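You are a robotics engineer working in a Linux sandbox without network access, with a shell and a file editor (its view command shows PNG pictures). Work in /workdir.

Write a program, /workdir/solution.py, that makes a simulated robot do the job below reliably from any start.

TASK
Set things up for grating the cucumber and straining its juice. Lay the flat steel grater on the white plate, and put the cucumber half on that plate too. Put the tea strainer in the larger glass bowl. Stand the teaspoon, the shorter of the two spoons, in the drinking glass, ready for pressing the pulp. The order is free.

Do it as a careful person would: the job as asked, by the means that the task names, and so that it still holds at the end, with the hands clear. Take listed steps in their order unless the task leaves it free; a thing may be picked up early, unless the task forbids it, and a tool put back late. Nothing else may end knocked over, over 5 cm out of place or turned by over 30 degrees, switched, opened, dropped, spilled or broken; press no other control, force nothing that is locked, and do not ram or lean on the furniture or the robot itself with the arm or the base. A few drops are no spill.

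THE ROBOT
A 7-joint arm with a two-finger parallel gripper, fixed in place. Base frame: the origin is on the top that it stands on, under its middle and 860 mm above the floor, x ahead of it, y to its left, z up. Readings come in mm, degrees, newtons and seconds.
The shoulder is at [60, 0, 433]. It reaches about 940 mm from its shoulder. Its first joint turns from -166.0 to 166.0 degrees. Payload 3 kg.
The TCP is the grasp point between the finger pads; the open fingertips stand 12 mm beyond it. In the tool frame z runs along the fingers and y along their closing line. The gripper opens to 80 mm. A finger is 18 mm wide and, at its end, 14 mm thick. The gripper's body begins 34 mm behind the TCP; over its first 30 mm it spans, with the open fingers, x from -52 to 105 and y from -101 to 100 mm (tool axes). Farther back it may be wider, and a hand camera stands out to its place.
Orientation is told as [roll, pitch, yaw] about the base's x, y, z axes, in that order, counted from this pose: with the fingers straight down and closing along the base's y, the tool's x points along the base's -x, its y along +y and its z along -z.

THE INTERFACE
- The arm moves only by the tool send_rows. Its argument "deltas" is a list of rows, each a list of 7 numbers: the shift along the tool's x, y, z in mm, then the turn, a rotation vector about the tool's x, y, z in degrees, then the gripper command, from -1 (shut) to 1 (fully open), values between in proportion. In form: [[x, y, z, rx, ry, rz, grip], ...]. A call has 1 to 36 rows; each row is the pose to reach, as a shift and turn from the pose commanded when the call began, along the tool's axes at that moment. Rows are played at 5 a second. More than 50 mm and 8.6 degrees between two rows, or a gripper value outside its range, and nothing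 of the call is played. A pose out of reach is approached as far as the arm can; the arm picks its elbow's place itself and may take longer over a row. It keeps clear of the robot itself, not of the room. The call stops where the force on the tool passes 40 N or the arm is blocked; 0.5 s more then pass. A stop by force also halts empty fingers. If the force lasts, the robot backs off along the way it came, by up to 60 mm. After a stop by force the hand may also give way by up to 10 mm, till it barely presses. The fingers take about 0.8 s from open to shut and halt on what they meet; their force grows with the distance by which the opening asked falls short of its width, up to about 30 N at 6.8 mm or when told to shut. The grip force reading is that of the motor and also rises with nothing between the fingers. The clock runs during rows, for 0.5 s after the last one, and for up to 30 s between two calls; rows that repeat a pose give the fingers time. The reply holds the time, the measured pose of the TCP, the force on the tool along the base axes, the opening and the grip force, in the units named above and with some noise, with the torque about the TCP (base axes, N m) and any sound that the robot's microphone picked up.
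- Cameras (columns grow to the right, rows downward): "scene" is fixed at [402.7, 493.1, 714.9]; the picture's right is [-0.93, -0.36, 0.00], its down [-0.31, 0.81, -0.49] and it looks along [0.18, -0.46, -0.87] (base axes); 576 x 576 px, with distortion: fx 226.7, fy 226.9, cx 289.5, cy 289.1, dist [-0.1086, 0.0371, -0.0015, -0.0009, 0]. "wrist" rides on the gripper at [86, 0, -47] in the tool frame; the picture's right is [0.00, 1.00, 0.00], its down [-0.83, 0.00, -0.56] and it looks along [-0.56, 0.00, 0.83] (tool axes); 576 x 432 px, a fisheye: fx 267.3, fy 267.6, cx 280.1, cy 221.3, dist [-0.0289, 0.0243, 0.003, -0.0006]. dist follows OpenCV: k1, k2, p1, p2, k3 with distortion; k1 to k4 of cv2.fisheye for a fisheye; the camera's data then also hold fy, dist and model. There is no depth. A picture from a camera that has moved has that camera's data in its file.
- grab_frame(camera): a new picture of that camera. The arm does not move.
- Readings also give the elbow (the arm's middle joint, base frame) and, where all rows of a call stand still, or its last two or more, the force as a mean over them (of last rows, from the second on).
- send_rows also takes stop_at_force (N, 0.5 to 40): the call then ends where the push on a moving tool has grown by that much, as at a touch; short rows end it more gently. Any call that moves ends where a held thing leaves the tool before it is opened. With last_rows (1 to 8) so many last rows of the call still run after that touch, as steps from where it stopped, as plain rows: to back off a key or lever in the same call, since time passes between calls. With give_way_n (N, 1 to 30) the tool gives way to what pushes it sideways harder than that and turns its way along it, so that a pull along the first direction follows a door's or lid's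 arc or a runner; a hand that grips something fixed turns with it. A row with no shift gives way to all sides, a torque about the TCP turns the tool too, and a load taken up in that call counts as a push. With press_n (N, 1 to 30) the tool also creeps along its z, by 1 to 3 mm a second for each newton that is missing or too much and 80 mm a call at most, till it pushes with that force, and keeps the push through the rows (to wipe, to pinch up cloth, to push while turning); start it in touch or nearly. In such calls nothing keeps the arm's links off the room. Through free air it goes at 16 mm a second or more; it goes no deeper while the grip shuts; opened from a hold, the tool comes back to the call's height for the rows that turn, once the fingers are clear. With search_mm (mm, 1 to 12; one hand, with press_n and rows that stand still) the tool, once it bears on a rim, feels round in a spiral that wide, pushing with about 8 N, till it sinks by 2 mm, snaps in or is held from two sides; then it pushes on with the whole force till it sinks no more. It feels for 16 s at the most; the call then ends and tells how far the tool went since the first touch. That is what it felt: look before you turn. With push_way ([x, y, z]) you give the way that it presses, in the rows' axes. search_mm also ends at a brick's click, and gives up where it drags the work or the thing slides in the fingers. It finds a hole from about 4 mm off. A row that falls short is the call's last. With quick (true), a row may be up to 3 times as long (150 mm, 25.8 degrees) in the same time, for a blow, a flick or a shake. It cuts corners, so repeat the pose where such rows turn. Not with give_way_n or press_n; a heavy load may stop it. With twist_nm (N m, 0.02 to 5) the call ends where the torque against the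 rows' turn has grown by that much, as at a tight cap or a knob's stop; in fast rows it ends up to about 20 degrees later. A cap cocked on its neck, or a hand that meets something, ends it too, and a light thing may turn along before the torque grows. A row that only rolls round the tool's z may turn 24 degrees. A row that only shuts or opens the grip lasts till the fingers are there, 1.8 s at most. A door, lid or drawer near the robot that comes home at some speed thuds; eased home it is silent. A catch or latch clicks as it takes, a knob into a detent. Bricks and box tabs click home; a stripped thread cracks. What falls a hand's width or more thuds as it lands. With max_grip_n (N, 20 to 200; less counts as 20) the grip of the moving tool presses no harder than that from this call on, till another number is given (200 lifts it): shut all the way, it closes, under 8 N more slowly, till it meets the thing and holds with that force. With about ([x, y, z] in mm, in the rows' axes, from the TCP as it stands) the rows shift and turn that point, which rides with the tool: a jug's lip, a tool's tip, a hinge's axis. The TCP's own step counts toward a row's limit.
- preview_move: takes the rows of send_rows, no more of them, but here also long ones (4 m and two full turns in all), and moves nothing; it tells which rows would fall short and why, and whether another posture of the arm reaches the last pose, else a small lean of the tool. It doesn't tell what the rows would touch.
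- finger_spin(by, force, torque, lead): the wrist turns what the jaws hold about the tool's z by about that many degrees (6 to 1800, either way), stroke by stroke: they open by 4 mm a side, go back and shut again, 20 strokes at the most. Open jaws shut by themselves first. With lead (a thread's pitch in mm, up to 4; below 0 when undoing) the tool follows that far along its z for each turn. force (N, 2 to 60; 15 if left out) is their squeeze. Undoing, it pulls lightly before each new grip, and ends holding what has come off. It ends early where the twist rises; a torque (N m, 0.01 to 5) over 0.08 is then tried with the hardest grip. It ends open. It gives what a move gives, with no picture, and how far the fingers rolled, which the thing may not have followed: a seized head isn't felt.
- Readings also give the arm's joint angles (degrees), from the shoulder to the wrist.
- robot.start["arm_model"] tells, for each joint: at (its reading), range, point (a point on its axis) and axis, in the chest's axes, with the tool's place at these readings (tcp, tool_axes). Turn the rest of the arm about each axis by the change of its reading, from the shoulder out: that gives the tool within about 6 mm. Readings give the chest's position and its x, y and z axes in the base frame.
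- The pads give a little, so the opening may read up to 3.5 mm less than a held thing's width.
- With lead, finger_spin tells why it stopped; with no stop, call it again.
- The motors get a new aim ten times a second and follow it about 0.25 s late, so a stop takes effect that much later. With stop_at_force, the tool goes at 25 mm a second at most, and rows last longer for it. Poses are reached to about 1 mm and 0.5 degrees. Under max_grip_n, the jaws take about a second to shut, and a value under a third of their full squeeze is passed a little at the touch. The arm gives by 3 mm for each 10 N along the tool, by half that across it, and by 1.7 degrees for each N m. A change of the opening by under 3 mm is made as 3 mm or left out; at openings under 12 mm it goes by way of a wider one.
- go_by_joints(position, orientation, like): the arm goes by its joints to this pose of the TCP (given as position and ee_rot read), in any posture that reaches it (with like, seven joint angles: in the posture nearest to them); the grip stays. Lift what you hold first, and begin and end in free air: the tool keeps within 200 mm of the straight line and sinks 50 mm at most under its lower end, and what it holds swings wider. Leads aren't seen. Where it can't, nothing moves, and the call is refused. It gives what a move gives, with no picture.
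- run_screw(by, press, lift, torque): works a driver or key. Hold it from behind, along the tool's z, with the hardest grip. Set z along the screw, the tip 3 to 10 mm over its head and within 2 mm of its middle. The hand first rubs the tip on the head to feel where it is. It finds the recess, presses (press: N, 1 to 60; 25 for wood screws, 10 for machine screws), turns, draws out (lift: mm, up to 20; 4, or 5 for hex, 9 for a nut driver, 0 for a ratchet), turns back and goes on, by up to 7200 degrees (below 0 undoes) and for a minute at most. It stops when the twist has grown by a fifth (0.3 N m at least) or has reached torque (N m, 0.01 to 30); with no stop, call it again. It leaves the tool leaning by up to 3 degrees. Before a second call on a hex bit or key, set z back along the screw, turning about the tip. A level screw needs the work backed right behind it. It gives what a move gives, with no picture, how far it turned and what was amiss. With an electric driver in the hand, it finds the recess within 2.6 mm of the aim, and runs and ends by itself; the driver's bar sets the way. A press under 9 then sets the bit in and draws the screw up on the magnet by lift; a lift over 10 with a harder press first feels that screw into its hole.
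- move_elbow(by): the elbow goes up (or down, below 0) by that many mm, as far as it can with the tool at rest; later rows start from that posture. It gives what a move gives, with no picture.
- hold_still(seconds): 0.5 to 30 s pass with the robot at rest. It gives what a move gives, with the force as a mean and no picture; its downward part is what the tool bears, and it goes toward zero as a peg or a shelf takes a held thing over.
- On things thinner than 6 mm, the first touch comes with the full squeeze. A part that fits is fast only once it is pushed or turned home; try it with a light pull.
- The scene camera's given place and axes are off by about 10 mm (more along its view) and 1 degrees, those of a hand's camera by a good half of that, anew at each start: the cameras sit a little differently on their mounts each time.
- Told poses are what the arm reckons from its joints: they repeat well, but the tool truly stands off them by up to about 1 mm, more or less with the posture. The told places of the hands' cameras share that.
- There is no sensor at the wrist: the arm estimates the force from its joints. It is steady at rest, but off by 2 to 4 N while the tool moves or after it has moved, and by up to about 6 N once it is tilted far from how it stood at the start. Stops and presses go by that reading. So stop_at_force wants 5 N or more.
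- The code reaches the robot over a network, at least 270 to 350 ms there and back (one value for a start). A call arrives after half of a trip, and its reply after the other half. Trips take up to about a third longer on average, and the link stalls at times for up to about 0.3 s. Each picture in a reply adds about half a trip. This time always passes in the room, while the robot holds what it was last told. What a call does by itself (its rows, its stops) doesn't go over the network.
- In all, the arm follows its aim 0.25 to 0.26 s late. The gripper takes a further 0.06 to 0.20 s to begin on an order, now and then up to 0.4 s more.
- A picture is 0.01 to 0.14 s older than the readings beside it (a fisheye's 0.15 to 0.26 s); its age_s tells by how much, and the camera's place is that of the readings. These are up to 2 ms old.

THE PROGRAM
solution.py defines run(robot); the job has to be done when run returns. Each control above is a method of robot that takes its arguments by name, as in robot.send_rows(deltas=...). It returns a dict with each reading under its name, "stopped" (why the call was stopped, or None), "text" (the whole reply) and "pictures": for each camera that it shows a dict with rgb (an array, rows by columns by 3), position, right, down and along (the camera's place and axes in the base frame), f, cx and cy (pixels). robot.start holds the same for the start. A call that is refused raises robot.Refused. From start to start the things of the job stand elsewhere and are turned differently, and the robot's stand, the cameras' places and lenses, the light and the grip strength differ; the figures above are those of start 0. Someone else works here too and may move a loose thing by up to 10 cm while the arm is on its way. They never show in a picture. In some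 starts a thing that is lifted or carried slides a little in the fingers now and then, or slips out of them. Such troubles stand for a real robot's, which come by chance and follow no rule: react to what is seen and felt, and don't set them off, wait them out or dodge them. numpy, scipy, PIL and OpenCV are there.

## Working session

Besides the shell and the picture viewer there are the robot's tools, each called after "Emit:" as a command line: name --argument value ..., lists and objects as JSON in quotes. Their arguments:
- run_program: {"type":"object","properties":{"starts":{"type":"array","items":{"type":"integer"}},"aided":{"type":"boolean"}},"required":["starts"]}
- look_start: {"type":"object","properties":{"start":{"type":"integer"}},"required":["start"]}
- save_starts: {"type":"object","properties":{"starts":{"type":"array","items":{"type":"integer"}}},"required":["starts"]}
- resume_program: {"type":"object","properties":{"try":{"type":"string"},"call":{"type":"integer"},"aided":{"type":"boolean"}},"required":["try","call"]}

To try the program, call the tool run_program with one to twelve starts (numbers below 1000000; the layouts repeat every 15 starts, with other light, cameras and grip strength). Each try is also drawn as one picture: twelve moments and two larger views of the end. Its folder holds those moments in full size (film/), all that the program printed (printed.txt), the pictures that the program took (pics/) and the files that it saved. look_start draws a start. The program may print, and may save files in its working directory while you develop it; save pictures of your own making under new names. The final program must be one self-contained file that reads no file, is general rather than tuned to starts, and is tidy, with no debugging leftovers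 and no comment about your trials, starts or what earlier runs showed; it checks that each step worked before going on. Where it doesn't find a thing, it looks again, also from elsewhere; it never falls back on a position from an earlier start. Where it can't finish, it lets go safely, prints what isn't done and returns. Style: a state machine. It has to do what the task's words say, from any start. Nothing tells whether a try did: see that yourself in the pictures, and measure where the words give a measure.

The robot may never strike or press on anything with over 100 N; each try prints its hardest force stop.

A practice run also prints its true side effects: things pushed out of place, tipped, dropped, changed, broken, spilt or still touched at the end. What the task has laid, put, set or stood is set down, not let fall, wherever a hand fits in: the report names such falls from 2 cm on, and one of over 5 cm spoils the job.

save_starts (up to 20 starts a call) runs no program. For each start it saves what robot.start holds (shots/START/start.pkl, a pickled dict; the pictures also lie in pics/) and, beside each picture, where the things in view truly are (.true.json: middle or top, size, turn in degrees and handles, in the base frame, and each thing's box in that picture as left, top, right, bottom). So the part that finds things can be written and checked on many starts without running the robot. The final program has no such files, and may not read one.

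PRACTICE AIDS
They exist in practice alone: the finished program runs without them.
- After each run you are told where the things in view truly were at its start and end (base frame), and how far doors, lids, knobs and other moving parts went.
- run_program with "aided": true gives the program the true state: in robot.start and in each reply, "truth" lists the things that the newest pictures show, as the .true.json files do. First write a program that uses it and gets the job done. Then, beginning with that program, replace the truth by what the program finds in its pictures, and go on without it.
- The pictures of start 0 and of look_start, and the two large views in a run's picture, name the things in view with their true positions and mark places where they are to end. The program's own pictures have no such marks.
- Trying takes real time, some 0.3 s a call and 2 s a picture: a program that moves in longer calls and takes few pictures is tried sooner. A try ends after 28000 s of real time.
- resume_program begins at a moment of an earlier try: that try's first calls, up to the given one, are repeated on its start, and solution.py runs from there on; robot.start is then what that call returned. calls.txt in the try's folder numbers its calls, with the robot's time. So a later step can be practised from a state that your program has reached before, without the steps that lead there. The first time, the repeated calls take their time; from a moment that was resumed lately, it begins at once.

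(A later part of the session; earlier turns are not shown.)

Emit:
run_program --starts '[16,17,18,20,23]' --aided true

```text
start 16: the program ran to its end; ended at 522 s after 265 calls; force stops 0; side effects: none; picture: runs/011_start16/film.png
truly, at the start (base frame, mm): grater middle [863.0, 36.0, 2.0], turned 73.0 degrees; plate middle [419.0, 326.0, 11.0], turned 91.0 degrees; cucumber half middle [501.0, 125.0, 19.0], turned -79.0 degrees; tea strainer middle [412.0, -62.0, 24.0], turned 1.0 degrees; large glass bowl middle [193.0, 463.0, 35.0], turned -98.0 degrees; teaspoon middle [734.0, 236.0, 7.0], turned 108.0 degrees; tumbler middle [616.0, 393.0, 46.0], turned -129.0 degrees; small glass bowl middle [200.0, 266.0, 24.0], turned 0.0 degrees
truly, at the end (base frame, mm): grater middle [446.0, 371.0, 19.0], turned 120.0 degrees; plate middle [419.0, 326.0, 11.0], turned 91.0 degrees; cucumber half middle [448.0, 277.0, 25.0], turned -59.0 degrees; tea strainer middle [182.0, 428.0, 57.0], turned 70.0 degrees; large glass bowl middle [193.0, 463.0, 35.0], turned -98.0 degrees; teaspoon middle [601.0, 398.0, 67.0], turned -26.0 degrees; tumbler middle [613.0, 393.0, 46.0], turned -125.0 degrees; lid middle [520.0, 631.0, 86.0], turned -6.0 degrees; lid middle [635.0, 641.0, 86.0], turned -6.0 degrees; gram flour jar middle [520.0, 631.0, 45.0], turned -6.0 degrees; brown sugar jar middle [635.0, 641.0, 45.0], turned -6.0 degrees; lid middle [400.0, 626.0, 144.0], turned 8.0 degrees; spoon middle [835.0, 286.0, 9.0], turned 93.0 degrees; rose water bottle middle [400.0, 626.0, 74.0], turned 8.0 degrees; lid middle [830.0, 626.0, 93.0], turned 10.0 degrees; mask brush middle [896.0, 267.0, 4.0], turned 98.0 degrees
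truly, parts that move: kitchen scale tare button slides from 0 (shut) to 2 (open) mm: -0 at the start, -0 to -0 on the way, -0 at the end; kettle switch turns from 0 (shut) to 14 (open) degrees: 0 at the start, 0 to 0 on the way, 0 at the end

start 17: the program ran to its end; ended at 814 s after 403 calls; force stops 0; side effects: grater was dropped, not set down; grater was let fall 7 cm into its place; picture: runs/011_start17/film.png
truly, at the start (base frame, mm): grater middle [446.0, -456.0, 2.0], turned -40.0 degrees; plate middle [375.0, -210.0, 11.0], turned -48.0 degrees; cucumber half middle [289.0, -394.0, 19.0], turned -165.0 degrees; tea strainer middle [119.0, -194.0, 24.0], turned -148.0 degrees; large glass bowl middle [384.0, 155.0, 35.0], turned -33.0 degrees; teaspoon middle [593.0, -571.0, 7.0], turned -17.0 degrees; tumbler middle [581.0, -142.0, 46.0], turned 2.0 degrees; coffee jar middle [556.0, 214.0, 617.0], turned -18.0 degrees; lid middle [619.0, 124.0, 144.0], turned -37.0 degrees; oil dropper bottle middle [634.0, 153.0, 610.0], turned -55.0 degrees; oil dropper bottle middle [676.0, 110.0, 610.0], turned -49.0 degrees; lid middle [634.0, 153.0, 645.0], turned -55.0 degrees; lid middle [556.0, 214.0, 659.0], turned -18.0 degrees; lid middle [676.0, 110.0, 645.0], turned -49.0 degrees; clay mask jar middle [740.0, 47.0, 595.0], turned -43.0 degrees; rose water bottle middle [619.0, 124.0, 74.0], turned -37.0 degrees
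truly, at the end (base frame, mm): grater middle [355.0, -293.0, 21.0], turned -42.0 degrees; plate middle [375.0, -210.0, 11.0], turned -48.0 degrees; cucumber half middle [334.0, -230.0, 25.0], turned -163.0 degrees; tea strainer middle [343.0, 145.0, 58.0], turned 9.0 degrees; large glass bowl middle [384.0, 155.0, 35.0], turned -34.0 degrees; teaspoon middle [568.0, -142.0, 67.0], turned 0.0 degrees; tumbler middle [581.0, -142.0, 46.0], turned 2.0 degrees; small glass bowl middle [223.0, 11.0, 24.0], turned -45.0 degrees; spoon middle [687.0, -424.0, 9.0], turned 48.0 degrees; mask brush middle [716.0, -480.0, 4.0], turned 53.0 degrees
truly, parts that move: kettle switch turns from 0 (shut) to 14 (open) degrees: 0 at the start, 0 to 0 on the way, 0 at the end; kettle lid turns from 0 (shut) to 82 (open) degrees: -0 at the start, -0 to -0 on the way, -0 at the end; kitchen scale tare button slides from 0 (shut) to 2 (open) mm: -0 at the start, -0 to -0 on the way, -0 at the end

start 18: the program ran to its end; ended at 386 s after 196 calls; force stops 0; side effects: none; picture: runs/011_start18/film.png
truly, at the start (base frame, mm): grater middle [859.0, -102.0, 2.0], turned 87.0 degrees; plate middle [498.0, 227.0, 11.0], turned -73.0 degrees; cucumber half middle [559.0, -41.0, 19.0], turned -135.0 degrees; tea strainer middle [334.0, -39.0, 24.0], turned -51.0 degrees; large glass bowl middle [236.0, 454.0, 35.0], turned -104.0 degrees; teaspoon middle [706.0, 106.0, 7.0], turned 99.0 degrees; tumbler middle [703.0, 396.0, 46.0], turned -104.0 degrees; lid middle [450.0, 515.0, 144.0], turned 8.0 degrees; lid middle [570.0, 520.0, 86.0], turned -6.0 degrees; rose water bottle middle [450.0, 515.0, 74.0], turned 8.0 degrees; gram flour jar middle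 [570.0, 520.0, 45.0], turned -6.0 degrees; small glass bowl middle [250.0, 155.0, 24.0], turned 0.0 degrees; lid middle [685.0, 530.0, 86.0], turned -6.0 degrees; oil dropper bottle middle [500.0, 556.0, 610.0], turned -4.0 degrees; clay mask jar middle [590.0, 556.0, 595.0], turned 2.0 degrees; oil dropper bottle middle [440.0, 556.0, 610.0], turned -10.0 degrees
truly, at the end (base frame, mm): grater middle [541.0, 254.0, 19.0], turned 91.0 degrees; plate middle [498.0, 227.0, 11.0], turned -73.0 degrees; cucumber half middle [486.0, 174.0, 25.0], turned -129.0 degrees; tea strainer middle [200.0, 459.0, 57.0], turned -9.0 degrees; large glass bowl middle [236.0, 454.0, 35.0], turned -105.0 degrees; teaspoon middle [714.0, 402.0, 67.0], turned -151.0 degrees; tumbler middle [703.0, 396.0, 46.0], turned -104.0 degrees; lid middle [685.0, 530.0, 86.0], turned -6.0 degrees; brown sugar jar middle [685.0, 530.0, 45.0], turned -6.0 degrees; lid middle [570.0, 520.0, 86.0], turned -6.0 degrees; lid middle [880.0, 515.0, 93.0], turned 10.0 degrees; gram flour jar middle [570.0, 520.0, 45.0], turned -6.0 degrees; honey jar middle [880.0, 515.0, 48.0], turned 10.0 degrees; lid middle [450.0, 515.0, 144.0], turned 8.0 degrees; rose water bottle middle [450.0, 515.0, 74.0], turned 8.0 degrees; spoon middle [885.0, 175.0, 9.0], turned 93.0 degrees
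truly, parts that move: kitchen scale tare button slides from 0 (shut) to 2 (open) mm: -0 at the start, -0 to -0 on the way, -0 at the end

start 20: the program ran to its end; ended at 815 s after 431 calls; force stops 1, the hardest at 40 N; side effects: grater was let fall 5 cm into its place; picture: runs/011_start20/film.png
truly, at the start (base frame, mm): grater middle [17.0, -874.0, 2.0], turned 6.0 degrees; plate middle [191.0, -466.0, 11.0], turned -14.0 degrees; cucumber half middle [-5.0, -688.0, 19.0], turned -115.0 degrees; tea strainer middle [0.0, -200.0, 24.0], turned 0.0 degrees; large glass bowl middle [494.0, -222.0, 35.0], turned -35.0 degrees; teaspoon middle [172.0, -748.0, 7.0], turned -135.0 degrees; tumbler middle [418.0, -532.0, 46.0], turned 96.0 degrees; small glass bowl middle [208.0, -250.0, 24.0], turned -90.0 degrees; lid middle [568.0, -450.0, 144.0], turned -82.0 degrees
truly, at the end (base frame, mm): grater middle [132.0, -456.0, 19.0], turned -136.0 degrees; plate middle [191.0, -466.0, 11.0], turned -14.0 degrees; cucumber half middle [232.0, -428.0, 25.0], turned -109.0 degrees; tea strainer middle [517.0, -249.0, 56.0], turned 130.0 degrees; large glass bowl middle [494.0, -222.0, 35.0], turned -35.0 degrees; tumbler middle [418.0, -533.0, 46.0], turned 97.0 degrees; small glass bowl middle [208.0, -250.0, 24.0], turned -90.0 degrees; lid middle [568.0, -450.0, 144.0], turned -82.0 degrees; lid middle [573.0, -570.0, 86.0], turned -96.0 degrees; rose water bottle middle [568.0, -450.0, 74.0], turned -82.0 degrees; gram flour jar middle [573.0, -570.0, 45.0], turned -96.0 degrees; spoon middle [228.0, -885.0, 9.0], turned 3.0 degrees; lid middle [583.0, -685.0, 86.0], turned -96.0 degrees; brown sugar jar middle [583.0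, -685.0, 45.0], turned -96.0 degrees
truly, parts that move: kettle lid turns from 0 (shut) to 82 (open) degrees: -0 at the start, -0 to -0 on the way, -0 at the end; kettle switch turns from 0 (shut) to 14 (open) degrees: 0 at the start, 0 to 0 on the way, 0 at the end; top sink unit drawer slides from 0 (shut) to 475 (open) mm: 0 at the start, 0 to 0 on the way, 0 at the end; kitchen scale tare button slides from 0 (shut) to 2 (open) mm: -0 at the start, -0 to -0 on the way, -0 at the end

start 23: the program ran to its end; ended at 461 s after 233 calls; force stops 1, the hardest at 40 N; side effects: none; picture: runs/011_start23/film.png
truly, at the start (base frame, mm): grater middle [875.0, -39.0, 2.0], turned -35.0 degrees; plate middle [557.0, 322.0, 11.0], turned -151.0 degrees; cucumber half middle [655.0, -117.0, 19.0], turned 119.0 degrees; tea strainer middle [231.0, -54.0, 24.0], turned -167.0 degrees; large glass bowl middle [272.0, 482.0, 35.0], turned -152.0 degrees; teaspoon middle [851.0, 197.0, 7.0], turned 176.0 degrees; tumbler middle [820.0, 437.0, 46.0], turned 33.0 degrees; small glass bowl middle [337.0, 190.0, 24.0], turned 0.0 degrees; coffee jar middle [392.0, 544.0, 617.0], turned 27.0 degrees; lid middle [392.0, 544.0, 659.0], turned 27.0 degrees; rice flour jar middle [98.0, 536.0, 617.0], turned 12.0 degrees; oil dropper bottle middle [490.0, 556.0, 610.0], turned -10.0 degrees; lid middle [205.0, 568.0, 659.0], turned 58.0 degrees; lid middle [282.0, 591.0, 659.0], turned -15.0 degrees; lid middle [490.0, 556.0, 645.0], turned -10.0 degrees; lid middle [98.0, 536.0, 659.0], turned 12.0 degrees
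truly, at the end (base frame, mm): grater middle [601.0, 294.0, 19.0], turned 30.0 degrees; plate middle [557.0, 322.0, 11.0], turned -151.0 degrees; cucumber half middle [505.0, 304.0, 25.0], turned 170.0 degrees; tea strainer middle [308.0, 468.0, 57.0], turned 160.0 degrees; large glass bowl middle [272.0, 482.0, 35.0], turned -152.0 degrees; teaspoon middle [819.0, 450.0, 67.0], turned -85.0 degrees; tumbler middle [820.0, 437.0, 46.0], turned 33.0 degrees; lid middle [772.0, 565.0, 86.0], turned -6.0 degrees; brown sugar jar middle [772.0, 565.0, 45.0], turned -6.0 degrees; lid middle [657.0, 555.0, 86.0], turned -6.0 degrees; lid middle [967.0, 550.0, 93.0], turned 10.0 degrees; gram flour jar middle [657.0, 555.0, 45.0], turned -6.0 degrees; honey jar middle [967.0, 550.0, 48.0], turned 10.0 degrees; spoon middle [972.0, 210.0, 9.0], turned 93.0 degrees; lid middle [537.0, 550.0, 144.0], turned 8.0 degrees; dip dish middle [1077.0, 430.0, 15.0], turned 0.0 degrees
truly, parts that move: kitchen scale tare button slides from 0 (shut) to 2 (open) mm: -0 at the start, -0 to -0 on the way, -0 at the end
```

```bash
cd /workdir/runs && cat > ../dev/lg.sh <<'E'
#!/bin/sh
# compact log: lg.sh RUN
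grep -v -e '^   rival' -e '^    [a-z]' /workdir/runs/$1/log.txt | sed -e 's/ z\[[^]]*\]//' -e 's/\.0\([],]\)/\1/g' -e 's/\.0 / /g' -e 's/(the readings.*one/../' -e 's/; the commanded pose is now the measured one//' | cut -c1-200
E
chmod +x ../dev/lg.sh; ../dev/lg.sh 011_start17 | sed -n '1,/LOCATE cucumber/p' | head -150
```

```text
== ORIENT  call 0 t 0 real 0 MB 100
   table [483.7, -154.1, 0] -45.25 1.64
== SURVEY  call 10 t 20 real 15 MB 173
== CHOOSE  call 39 t 66 real 101 MB 254
== LOCATE grater call 39 t 66 real 101 MB 254
   find plate [372.5, -208.4, 0] 0 score 0.91 true [375, -210, 11] yaw -48 tilt 0 err 3 pic 18
   find grater [446, -455.7, 0] 51.1 score 0.7 true [446, -456, 2] yaw -40 tilt 0 err 0.3 pic 20
== APPROACH grater call 48 t 109 real 119 MB 254
   plan 1.6 parking False [32, 0, 2.5] 66 0 a0 b0 cam- [-49.3, 40.9, 2.3, 114.5, -3.7, 24.7, -95.3]
   track grater [447.9, -453.4, 0] 51 score 0.62 true [446, -456, 2] yaw -40 tilt 0 err 3.2 pic 21
== GRASP grater call 50 t 114 real 123 MB 268
   track grater [448.9, -453.2, 0] 50.6 score 0.56 true [446, -456, 2] yaw -40 tilt 0 err 4 pic 22
   down off [-0.4, -0.3, 0.1] F [-0.3, -0.8, -0.8] w 80.1 gf 0 None
   shut off [-0.5, -0.3, 0.1] F [-0.6, -0.6, -1] w 64.4 gf 26 None
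   !! send_rows call 58 stopped in row 4: the held thing left the tool [467.9, -428, 52.3] w 0.0
GRASP: the grater has slipped out
== RECOVER grater call 58 t 130 real 131 MB 268
== CHOOSE grater call 60 t 133 real 132 MB 268
== LOCATE grater call 60 t 133 real 132 MB 268
   find plate [372.7, -208.2, 0] 0 score 0.91 true [375, -210, 11] yaw -48 tilt 0 err 2.9 pic 24
   find grater [447.4, -455.8, 0] 52.7 score 0.69 true [448, -457, 2] yaw -38 tilt 0 err 1.3 pic 26
== APPROACH grater call 69 t 148 real 144 MB 268
   plan 1.6 parking False [32, 0, 2.5] 66 0 a0 b-0 cam- [-47.8, 40.9, 1.1, 114.5, -1.7, 24.6, -98.1]
   track grater [449.8, -454.1, 0] 52.3 score 0.62 true [448, -457, 2] yaw -38 tilt 0 err 3.4 pic 27
== GRASP grater call 71 t 152 real 148 MB 268
   track grater [450.4, -453.3, 0] 51.9 score 0.55 true [448, -457, 2] yaw -38 tilt 0 err 4.4 pic 28
   down off [0.4, 0.3, -0] F [-0.9, 0.4, -2.7] w 79.4 gf 0 None
   shut off [0.5, 0.2, 0.2] F [-0.9, 0.3, -2.5] w 64.4 gf 25.8 None
   hold w 64.4 score 0.39 [0, 0, 0] fit [448.5, -454.2, 86.5] 52.3 tilt 0.1 true [447, -457, 86] yaw -38 tilt 0 err 3.2 pic 29
== CARRY grater call 80 t 169 real 157 MB 268
   share 0.51 0.2 [-23.5, 26, -9.3, 151.5, 3, 4, -80.1]
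   !! go_by_joints call 81 the held thing left the tool [406.4, -269.8, 105.4] w 16.1
CARRY: the grater has slipped out
== RECOVER grater call 81 t 172 real 158 MB 268
== CHOOSE grater call 82 t 174 real 159 MB 268
== LOCATE grater call 82 t 174 real 159 MB 268
   find plate [373, -207.8, 0] 0 score 0.86 true [375, -210, 11] yaw -48 tilt 0 err 2.9 pic 31
   find grater [359.2, -280.9, 0] 52.8 score 0.21 true [355, -280, 20] yaw -41 tilt 6 err 4.3 pic 33
   find grater [333.4, -508.9, 0] -46.3 score 0 true [355, -280, 20] yaw -41 tilt 6 err 229.9 pic 35
   find grater [463.1, -242.4, 0] -148.5 score 0.03 true [355, -280, 20] yaw -41 tilt 6 err 114.5 pic 37
The grater is not where it was thought to be.
== SURVEY grater call 99 t 203 real 182 MB 268
== CHOOSE grater call 128 t 249 real 250 MB 286
== LOCATE grater call 128 t 249 real 250 MB 286
   find plate [373.2, -207.8, 0] 0 score 0.85 true [375, -210, 11] yaw -48 tilt 0 err 2.9 pic 52
   find grater [359.9, -281.1, 0] 53.1 score 0.22 true [355, -280, 20] yaw -41 tilt 6 err 5 pic 54
The grater is not where it was thought to be.
== SURVEY grater call 137 t 287 real 269 MB 286
== CHOOSE grater call 164 t 327 real 323 MB 298
== LOCATE cucumber half call 164 t 327 real 323 MB 298
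```

View /workdir/runs/011_start17/film.png

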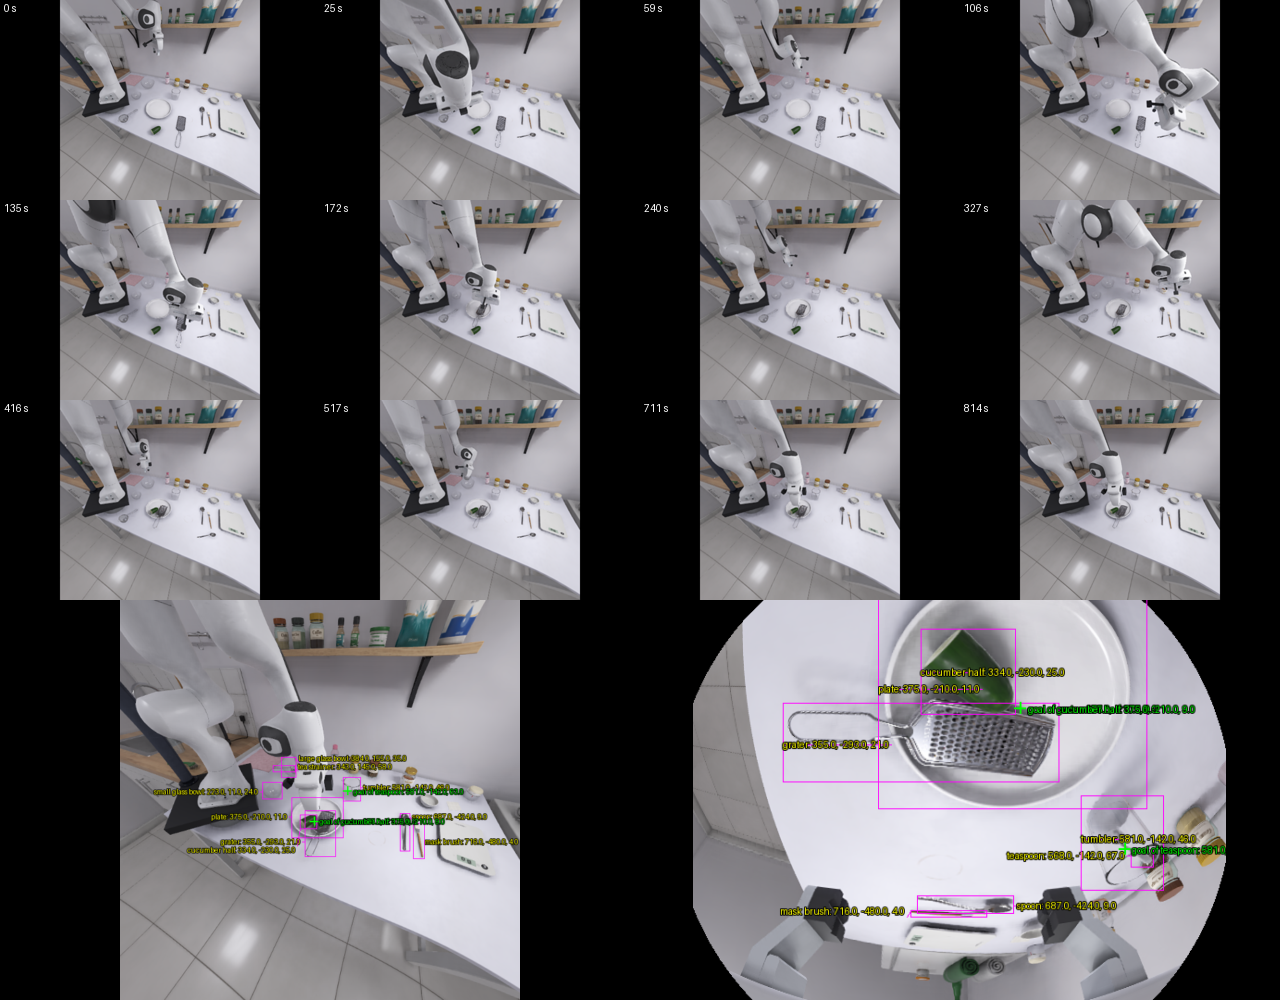

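```bash
cd /workdir/runs && ../dev/lg.sh 011_start20 | grep -v -e 'find plate' -e '== CHOOSE' | head -170
```

```text
== ORIENT  call 0 t 0 real 0 MB 100
   table [-66.7, -199.4, 0] 179.5 0.68
   table [282.6, -556.2, 0] -90.25 1.41
== SURVEY  call 18 t 30 real 21 MB 181
== LOCATE grater call 46 t 73 real 103 MB 257
   find grater [17.6, -872.4, 0] 95.6 score 0.7 true [17, -874, 2] yaw 6 tilt 0 err 1.8 pic 22
== APPROACH grater call 56 t 117 real 123 MB 257
   plan 3.8 parking False [65, 0, 2.5] 66 0 a-15 b0 cam- [-95.7, 67.5, 2.7, 65.7, 0.4, 32.1, -190.9]
   track grater [15.6, -872, 0] 95.4 score 0.66 true [17, -874, 2] yaw 6 tilt 0 err 2.4 pic 23
== GRASP grater call 59 t 124 real 127 MB 257
   track grater [16.1, -870.9, 0] 95 score 0.49 true [17, -874, 2] yaw 6 tilt 0 err 3.3 pic 24
   down off [-0.2, -0.1, 0.9] F [-1.4, -1.4, 2.4] w 80.1 gf 0 None
   shut off [0.1, -0.4, 0.9] F [0, 1.3, 2.5] w 63.9 gf 44 None
   hold w 63.9 score 0.41 [2, 0, 0] fit [13.9, -862, 86.5] 95.4 tilt 0 true [15, -862, 86] yaw 6 tilt 0 err 1.1 pic 25
== CARRY grater call 68 t 140 real 138 MB 257
   share 0.54 0.73 [-71.6, 37.3, -1.7, 118.7, -11.8, 41.6, -18.1]
   hold w 63.9 score 0.41 [0, 0, -2] fit [142.3, -447.6, 85.9] -44.9 tilt 2.1 true [141, -448, 87] yaw -134 tilt 4 err 1.3 pic 26
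   track plate [193.1, -464.1, 0] 0 score 0.63 true [191, -466, 11] yaw -14 tilt 0 err 2.8 pic 26
== PLACE grater call 71 t 147 real 143 MB 257
   !! send_rows call 73 stopped in row 4: the held thing left the tool [192.9, -497.7, 64.6] w 45.3
   down off [0.3, -0.1, 39.9] F [-0.6, -0.2, 0] w 45.3 gf 0 stopped in row 4: the held thing left the tool
PLACE: the grater did not get down
== RECOVER grater call 73 t 151 real 145 MB 257
== CARRY grater call 74 t 152 real 145 MB 257
CARRY: the grater has slipped out
== RECOVER grater call 74 t 152 real 145 MB 257
== LOCATE grater call 75 t 154 real 146 MB 257
   find grater [133.2, -458.2, 0] -44.9 score 0.18 true [132, -456, 19] yaw -136 tilt 5 err 2.5 pic 30
   find grater [-78.1, -782.3, 0] -88.6 score 0 true [132, -456, 19] yaw -136 tilt 5 err 388.1 pic 32
   find grater [-77.6, -689.7, 0] -89.8 score 0 true [132, -456, 19] yaw -136 tilt 5 err 313.9 pic 34
The grater is not where it was thought to be.
== SURVEY grater call 92 t 181 real 167 MB 257
== LOCATE grater call 115 t 212 real 222 MB 285
   find grater [133.4, -458.3, 0] -45 score 0.18 true [132, -456, 19] yaw -136 tilt 5 err 2.7 pic 49
The grater is not where it was thought to be.
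== SURVEY grater call 124 t 247 real 240 MB 285
== LOCATE grater call 150 t 281 real 293 MB 286
   find grater [133.6, -458.8, 0] -45 score 0.18 true [132, -456, 19] yaw -136 tilt 5 err 3.3 pic 66
The grater is not where it was thought to be.
== SURVEY grater call 159 t 316 real 311 MB 286
== LOCATE cucumber half call 181 t 348 real 358 MB 309
   find cucumber half [-6.5, -690, 0] -118.8 score 0.99 true [-5, -688, 19] yaw -115 tilt 3 err 2.5 pic 81
== APPROACH cucumber half call 190 t 382 real 373 MB 309
   plan 0.6 parking False [8, 0, 21] 38 0 a0 b0 cam- [-98.1, 53.5, 2.8, 86.6, -3.5, 39.9, 25]
   track cucumber half [-6.2, -689, 0] -117.3 score 0.81 true [-5, -688, 19] yaw -115 tilt 3 err 1.6 pic 82
== GRASP cucumber half call 192 t 385 real 376 MB 309
   track cucumber half [-4.8, -684.6, 0] -113.5 score 0.79 true [-5, -688, 19] yaw -115 tilt 3 err 3.4 pic 83
   down off [-0.4, 0.1, 0.5] F [-0.4, 0, 0.9] w 66 gf 0 None
   shut off [0.1, 0.1, 0.3] F [-1.3, 0, 0.5] w 37.8 gf 21.2 None
   hold w 37.8 score 0.54 [0, 0, -6] fit [-6.1, -688.8, 103.6] -117.3 tilt 5.9 true [-6, -688, 104] yaw -116 tilt 3 err 0.8 pic 84
== CARRY cucumber half call 201 t 402 real 386 MB 309
   share 0.72 0.39 [-69.6, 29.6, 0.6, 139.6, -1.7, 11, 42.8]
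   hold w 37.8 score 0.59 [-8, 6, -10] fit [230.7, -435.3, 88.4] -110.2 tilt 9.8 true [233, -428, 96] yaw -109 tilt 3 err 7.7 pic 85
   track plate [190.3, -463.9, 0] 0 score 0.61 true [191, -466, 11] yaw -14 tilt 0 err 2.2 pic 85
== PLACE cucumber half call 203 t 405 real 391 MB 309
   down off [-0.4, -0, 0.1] F [-0.6, -0.5, 0.1] w 37.8 gf 20.7 None
   hold w 37.8 score 0.65 [-10, 6, -12] fit [228.1, -438, 18.4] -110.2 tilt 11.8 true [232, -428, 26] yaw -109 tilt 3 err 10.8 pic 86
== CHECK cucumber half call 208 t 417 real 401 MB 309
   placed cucumber half score 0.99 met True [232.2, -427, 27] -106.5 tilt 13.5 true [232, -428, 25] yaw -109 tilt 3 err 1 pic 88
== LOCATE tea strainer call 213 t 424 real 407 MB 309
   find large bowl [493.5, -221.7, 0] 0 score 0.46 true [494, -222, 35] yaw -35 tilt 0 err 0.6 pic 90
   find tea strainer [0.6, -200.6, 0] 0.1 score 0.56 true [0, -200, 24] yaw 0 tilt 0 err 0.8 pic 92
== APPROACH tea strainer call 222 t 438 real 417 MB 309
   plan 5.9 parking True [44.3, 0, 36.5] 70 -50 a-31 b31 cam- [-77.4, 17.7, -0.6, 157.7, -25.8, 47, -3.2]
   track tea strainer [-0.3, -200.1, 0] -0.3 score 0.64 true [0, -200, 24] yaw 0 tilt 0 err 0.4 pic 93
== GRASP tea strainer call 224 t 446 real 425 MB 335
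   (truth: tea strainer moved [0, -200, 24] -> [-11, -276, 24] tilt 3 tcp [65.3, -226.3, 121.7] )
   track tea strainer [0.1, -186.1, 0] 0.3 score 0 true [-11, -276, 24] yaw -10 tilt 3 err 90.6 pic 94
GRASP: the tea strainer has moved
== RECOVER tea strainer call 228 t 452 real 429 MB 335
== LOCATE tea strainer call 229 t 455 real 430 MB 335
   find large bowl [493.5, -221.9, 0] 0 score 0.46 true [494, -222, 35] yaw -35 tilt 0 err 0.5 pic 96
   find tea strainer [-11.7, -275.5, 0] -10.6 score 0.66 true [-11, -276, 24] yaw -10 tilt 3 err 0.8 pic 98
   find tea strainer [-11, -276, 0] -11 score 0.54 true [-11, -276, 24] yaw -10 tilt 3 err 0 pic 100
== APPROACH tea strainer call 243 t 476 real 449 MB 335
   plan 2.3 parking False [-10, 0, 21.6] 17 0 a15 b0 cam- [-159.5, 23.8, 34.2, 168.6, -10, -2.1, -105.8]
   track tea strainer [-11.1, -275.5, 0] -10.7 score 0.66 true [-11, -276, 24] yaw -10 tilt 3 err 0.5 pic 101
== GRASP tea strainer call 246 t 484 real 457 MB 335
   track tea strainer [-5, -276.7, 0] -11.2 score 0.42 true [-11, -276, 24] yaw -10 tilt 3 err 6 pic 102
   down off [0.4, 0.2, -0.3] F [0.7, -1, 1.6] w 36 gf 0.1 None
   shut off [0.3, 0.2, -0.2] F [0.8, -1.1, 1.4] w 17.1 gf 44 None
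   hold w 17.1 score 0.38 [0, 0, 2] fit [-21.8, -273.3, 109] -10.7 tilt 2 true [-22, -273, 109] yaw -11 tilt 2 err 0.4 pic 103
== CARRY tea strainer call 255 t 501 real 469 MB 335
   share 0.28 1.01 [-33.5, 26.7, 5.2, 138, -7.1, -0.1, -182.1]
== SIGHT tea strainer call 255 t 501 real 469 MB 335
   hold w 17.1 score 0.27 [0, 3, 4] fit [546.6, -154.6, 196.2] 90.9 tilt 37.7 true [545, -155, 199] yaw 93 tilt 34 err 1.7 pic 104
   find large bowl [493.6, -221, 0] 0 score 0.27 true [494, -222, 35] yaw -35 tilt 0 err 1.1 pic 104
== CARRY tea strainer call 258 t 508 real 474 MB 335
   share 0.29 0.55 [-26, 25.5, -3, 136.2, -9.6, 6.9, -159.2]
   hold w 16.8 score 0.34 [2, 6, 8] fit [527.5, -249.2, 145] 140.1 tilt 40.9 true [525, -247, 154] yaw 140 tilt 33 err 3.4 pic 105
CARRY: the tea strainer has slid in the fingers
== RECOVER tea strainer call 260 t 511 real 476 MB 335
== CARRY tea strainer call 260 t 511 real 476 MB 335
   share 0.28 0.09 [-28.6, 24.4, -0.5, 132.6, -3.7, 19.6, -155.7]
   hold w 16.8 score 0.32 [2, 0, 0] fit [520.5, -253.9, 152] 130 tilt 32.9 true [518, -251, 161] yaw 130 tilt 25 err 3.8 pic 106
== PLACE tea strainer call 262 t 513 real 478 MB 335
   down off [-0.3, -0.2, -0.4] F [-0.5, -0.2, -0.1] w 16.8 gf 44.6 None
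   hold w 16.8 score 0.3 [0, 0, 0] fit [520.6, -253.7, 56.5] 130 tilt 32.9 true [518, -251, 66] yaw 130 tilt 25 err 3.8 pic 107
   (truth: tea strainer moved [518, -251, 66] -> [517, -249, 56] tilt 33 tcp [524.3, -258.5, 68.6] )
== CHECK tea strainer call 267 t 526 real 484 MB 335
   find large bowl [493.6, -221.9, 0] 0 score 0.42 true [494, -222, 35] yaw -35 tilt 0 err 0.4 pic 109
   placed tea strainer score 0.77 met True [516.3, -248, 58.1] 130 tilt 33.6 true [517, -249, 56] yaw 130 tilt 33 err 1.2 pic 109
== LOCATE teaspoon call 272 t 532 real 489 MB 335
   find drinking glass [416.7, -532.1, 0] 0 score 0.88 true [418, -532, 46] yaw 96 tilt 0 err 1.3 pic 111
   find teaspoon [171.1, -747.5, 0] -134.8 score 0.6 true [172, -748, 7] yaw -135 tilt 0 err 1 pic 113
== APPROACH teaspoon call 281 t 548 real 498 MB 335
   plan 1.9 parking False [-48, 0, 2.8] 7 0 a15 b-0 cam+ [-74.3, 55.7, -2.7, 86.1, -20.3, 32.1, -104.1]
   track teaspoon [171.3, -747.3, 0] -135.2 score 0.73 true [172, -748, 7] yaw -135 tilt 0 err 1 pic 114
== GRASP teaspoon call 283 t 554 real 504 MB 335
   track teaspoon [171.7, -747.7, 0] -134.6 score 0.68 true [172, -748, 7] yaw -135 tilt 0 err 0.4 pic 115
   down off [0.9, -0.1, 0.8] F [-0.9, 1, 3.4] w 23.7 gf 0.2 None
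   shut off [1, -0.2, 0.8] F [-1, -0.4, 4.3] w 7.8 gf 44.2 None
   hold w 7.8 score 0.56 [0, 3, -2] fit [178, -740.2, 86.3] -135.2 tilt 2 true [179, -741, 91] yaw -135 tilt 2 err 1.3 pic 116
== CARRY teaspoon call 292 t 571 real 512 MB 335
   share 0.15 0.9 [-60.8, 52.5, -1, 68.9, 20.3, 98.5, -155.9]
== SIGHT teaspoon call 292 t 571 real 512 MB 335
   !! go_by_joints call 293 the held thing left the tool [389.5, -505.2, 158.4] w 0.0
SIGHT: the teaspoon has slipped out
== RECOVER teaspoon call 293 t 574 real 514 MB 335
== LOCATE teaspoon call 294 t 576 real 515 MB 335
   find drinking glass [416.5, -532.1, 0] 0 score 0.87 true [418, -532, 46] yaw 96 tilt 0 err 1.5 pic 118
   find teaspoon [379.8, -434.7, 0] -136.4 score 0.23 true [381, -435, 8] yaw -130 tilt 176 err 1.2 pic 120
   find teaspoon [383.3, -431.3, 0] -130.6 score 0.32 true [381, -435, 8] yaw -130 tilt 176 err 4.4 pic 122
== APPROACH teaspoon call 307 t 595 real 532 MB 335
   plan 2.8 parking False [-48, 0, 2.8] 7 0 a-0 b0 cam+ [-52.5, 35, 3.5, 127.5, -6.6, 17.6, -92.7]
   track teaspoon [386.4, -428.5, 0] -129.4 score 0.41 true [381, -435, 8] yaw -130 tilt 176 err 8.4 pic 123
== GRASP teaspoon call 309 t 602 real 539 MB 335
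   track teaspoon [384.6, -431.8, 0] -128.4 score 0.29 true [381, -435, 8] yaw -130 tilt 176 err 4.8 pic 124
   down off [0.3, -0.3, 1.2] F [-0.5, -1.3, 1.8] w 24 gf 0.1 None
   !! send_rows call 316 stopped in row 1: the force on the tool passed its limit at 40 N .. [416.9, -391.6, 12.5] w 19.8
   shut off [0.1, -0.1, 1.2] F [-0.4, -0.3, 1.5] w 19.8 gf 0.1 stopped in row 1: the force on the tool passed its limit at 40 N ..
GRASP: the fingers missed the teaspoon
== RECOVER teaspoon call 316 t 615 real 547 MB 335
== LOCATE teaspoon call 318 t 619 real 549 MB 335
   find drinking glass [416.6, -531.9, 0] 0 score 0.87 true [418, -532, 46] yaw 96 tilt 0 err 1.4 pic 126
   find teaspoon [383.3, -431, 0] -130.7 score 0.37 true [381, -435, 8] yaw -130 tilt 176 err 4.6 pic 128
== APPROACH teaspoon call 328 t 633 real 560 MB 335
   plan 2.7 parking False [-48, 0, 2.8] 7 0 a-0 b0 cam+ [-52.4, 35, 3.5, 127.5, -6.6, 17.6, -92.7]
   track teaspoon [386.4, -428.6, 0] -128.7 score 0.42 true [381, -435, 8] yaw -130 tilt 176 err 8.4 pic 129
== GRASP teaspoon call 330 t 640 real 568 MB 335
   track teaspoon [383.9, -432.9, 0] -127.9 score 0.27 true [381, -435, 8] yaw -130 tilt 176 err 3.6 pic 130
   down off [-0.1, -0.2, 1] F [-0.6, 0.9, 3.2] w 24 gf 0.4 None
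   shut off [-0.2, -0.2, 1] F [-1.1, 0, 2.6] w 8.1 gf 44 None
   hold w 8.1 score 0.49 [8, 0, -10] fit [381.9, -434.4, 82.6] -128.8 tilt 10 true [381, -435, 92] yaw -129 tilt 176 err 1 pic 131
== CARRY teaspoon call 339 t 655 real 578 MB 335
   share 0.07 1.52 [-68.8, 57, 5.3, 64.2, 23.2, 107.3, -167.5]
== SIGHT teaspoon call 339 t 655 real 579 MB 335
   hold w 8.1 score 0.34 [0, 0, 0] fit [437.5, -579.1, 174.9] -134.8 tilt 34.2 true [434, -576, 182] yaw -139 tilt 144 err 4.7 pic 132
   find drinking glass [415.9, -531.6, 0] 0 score 0.89 true [418, -532, 46] yaw 96 tilt 0 err 2.1 pic 132
== CARRY teaspoon call 342 t 659 real 583 MB 335
   share 0.07 1.56 [-69, 56.9, 5.5, 64.5, 23, 107.2, -167.5]
   hold w 8.1 score 0.35 [0, -3, 0] fit [410.6, -522.3, 178.9] -60.2 tilt 65.1 true [410, -529, 181] yaw -66 tilt 121 err 6.7 pic 133
== PLACE teaspoon call 345 t 665 real 588 MB 335
   hold w 8.1 score 0.32 [0, 0, 0] fit [410.1, -523, 133.9] -60.3 tilt 65 true [410, -529, 136] yaw -66 tilt 121 err 6 pic 134
   down off [-0.1, 0.2, 0.3] F [0.2, -1.5, -0.6] w 8.1 gf 44.8 None
   hold w 8.1 score 0.26 [2, 0, 2] fit [410.7, -525.1, 73.9] -62.2 tilt 63.2 true [410, -528, 77] yaw -66 tilt 121 err 2.9 pic 135
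   (truth: teaspoon moved [410, -528, 77] -> [408, -522, 67] tilt 132 tcp [396.8, -499.5, 123.9] )
== CHECK teaspoon call 352 t 680 real 597 MB 335
   find drinking glass [418.4, -532.1, 0] 0 score 0.83 true [418, -533, 46] yaw 97 tilt 0 err 1 pic 137
   placed teaspoon score 0.29 met True [410.2, -523.9, 71.6] -59 tilt 59.9 true [408, -522, 67] yaw -63 tilt 132 err 2.9 pic 137
== LOCATE grater call 359 t 694 real 604 MB 335
   find grater [133.6, -458.6, 0] -44.9 score 0.18 true [132, -456, 19] yaw -136 tilt 5 err 3 pic 141
The grater is not where it was thought to be.
== SURVEY grater call 369 t 708 real 614 MB 335
== LOCATE grater call 395 t 745 real 649 MB 335
   find grater [133.4, -458.4, 0] -45 score 0.18 true [132, -456, 19] yaw -136 tilt 5 err 2.7 pic 158
The grater is not where it was thought to be.
== SURVEY grater call 404 t 772 real 662 MB 335
== LOCATE grater call 404 t 772 real 662 MB 335
   find grater [131, -460.7, 0] -47.1 score 0.16 true [132, -456, 19] yaw -136 tilt 5 err 4.8 pic 162
```

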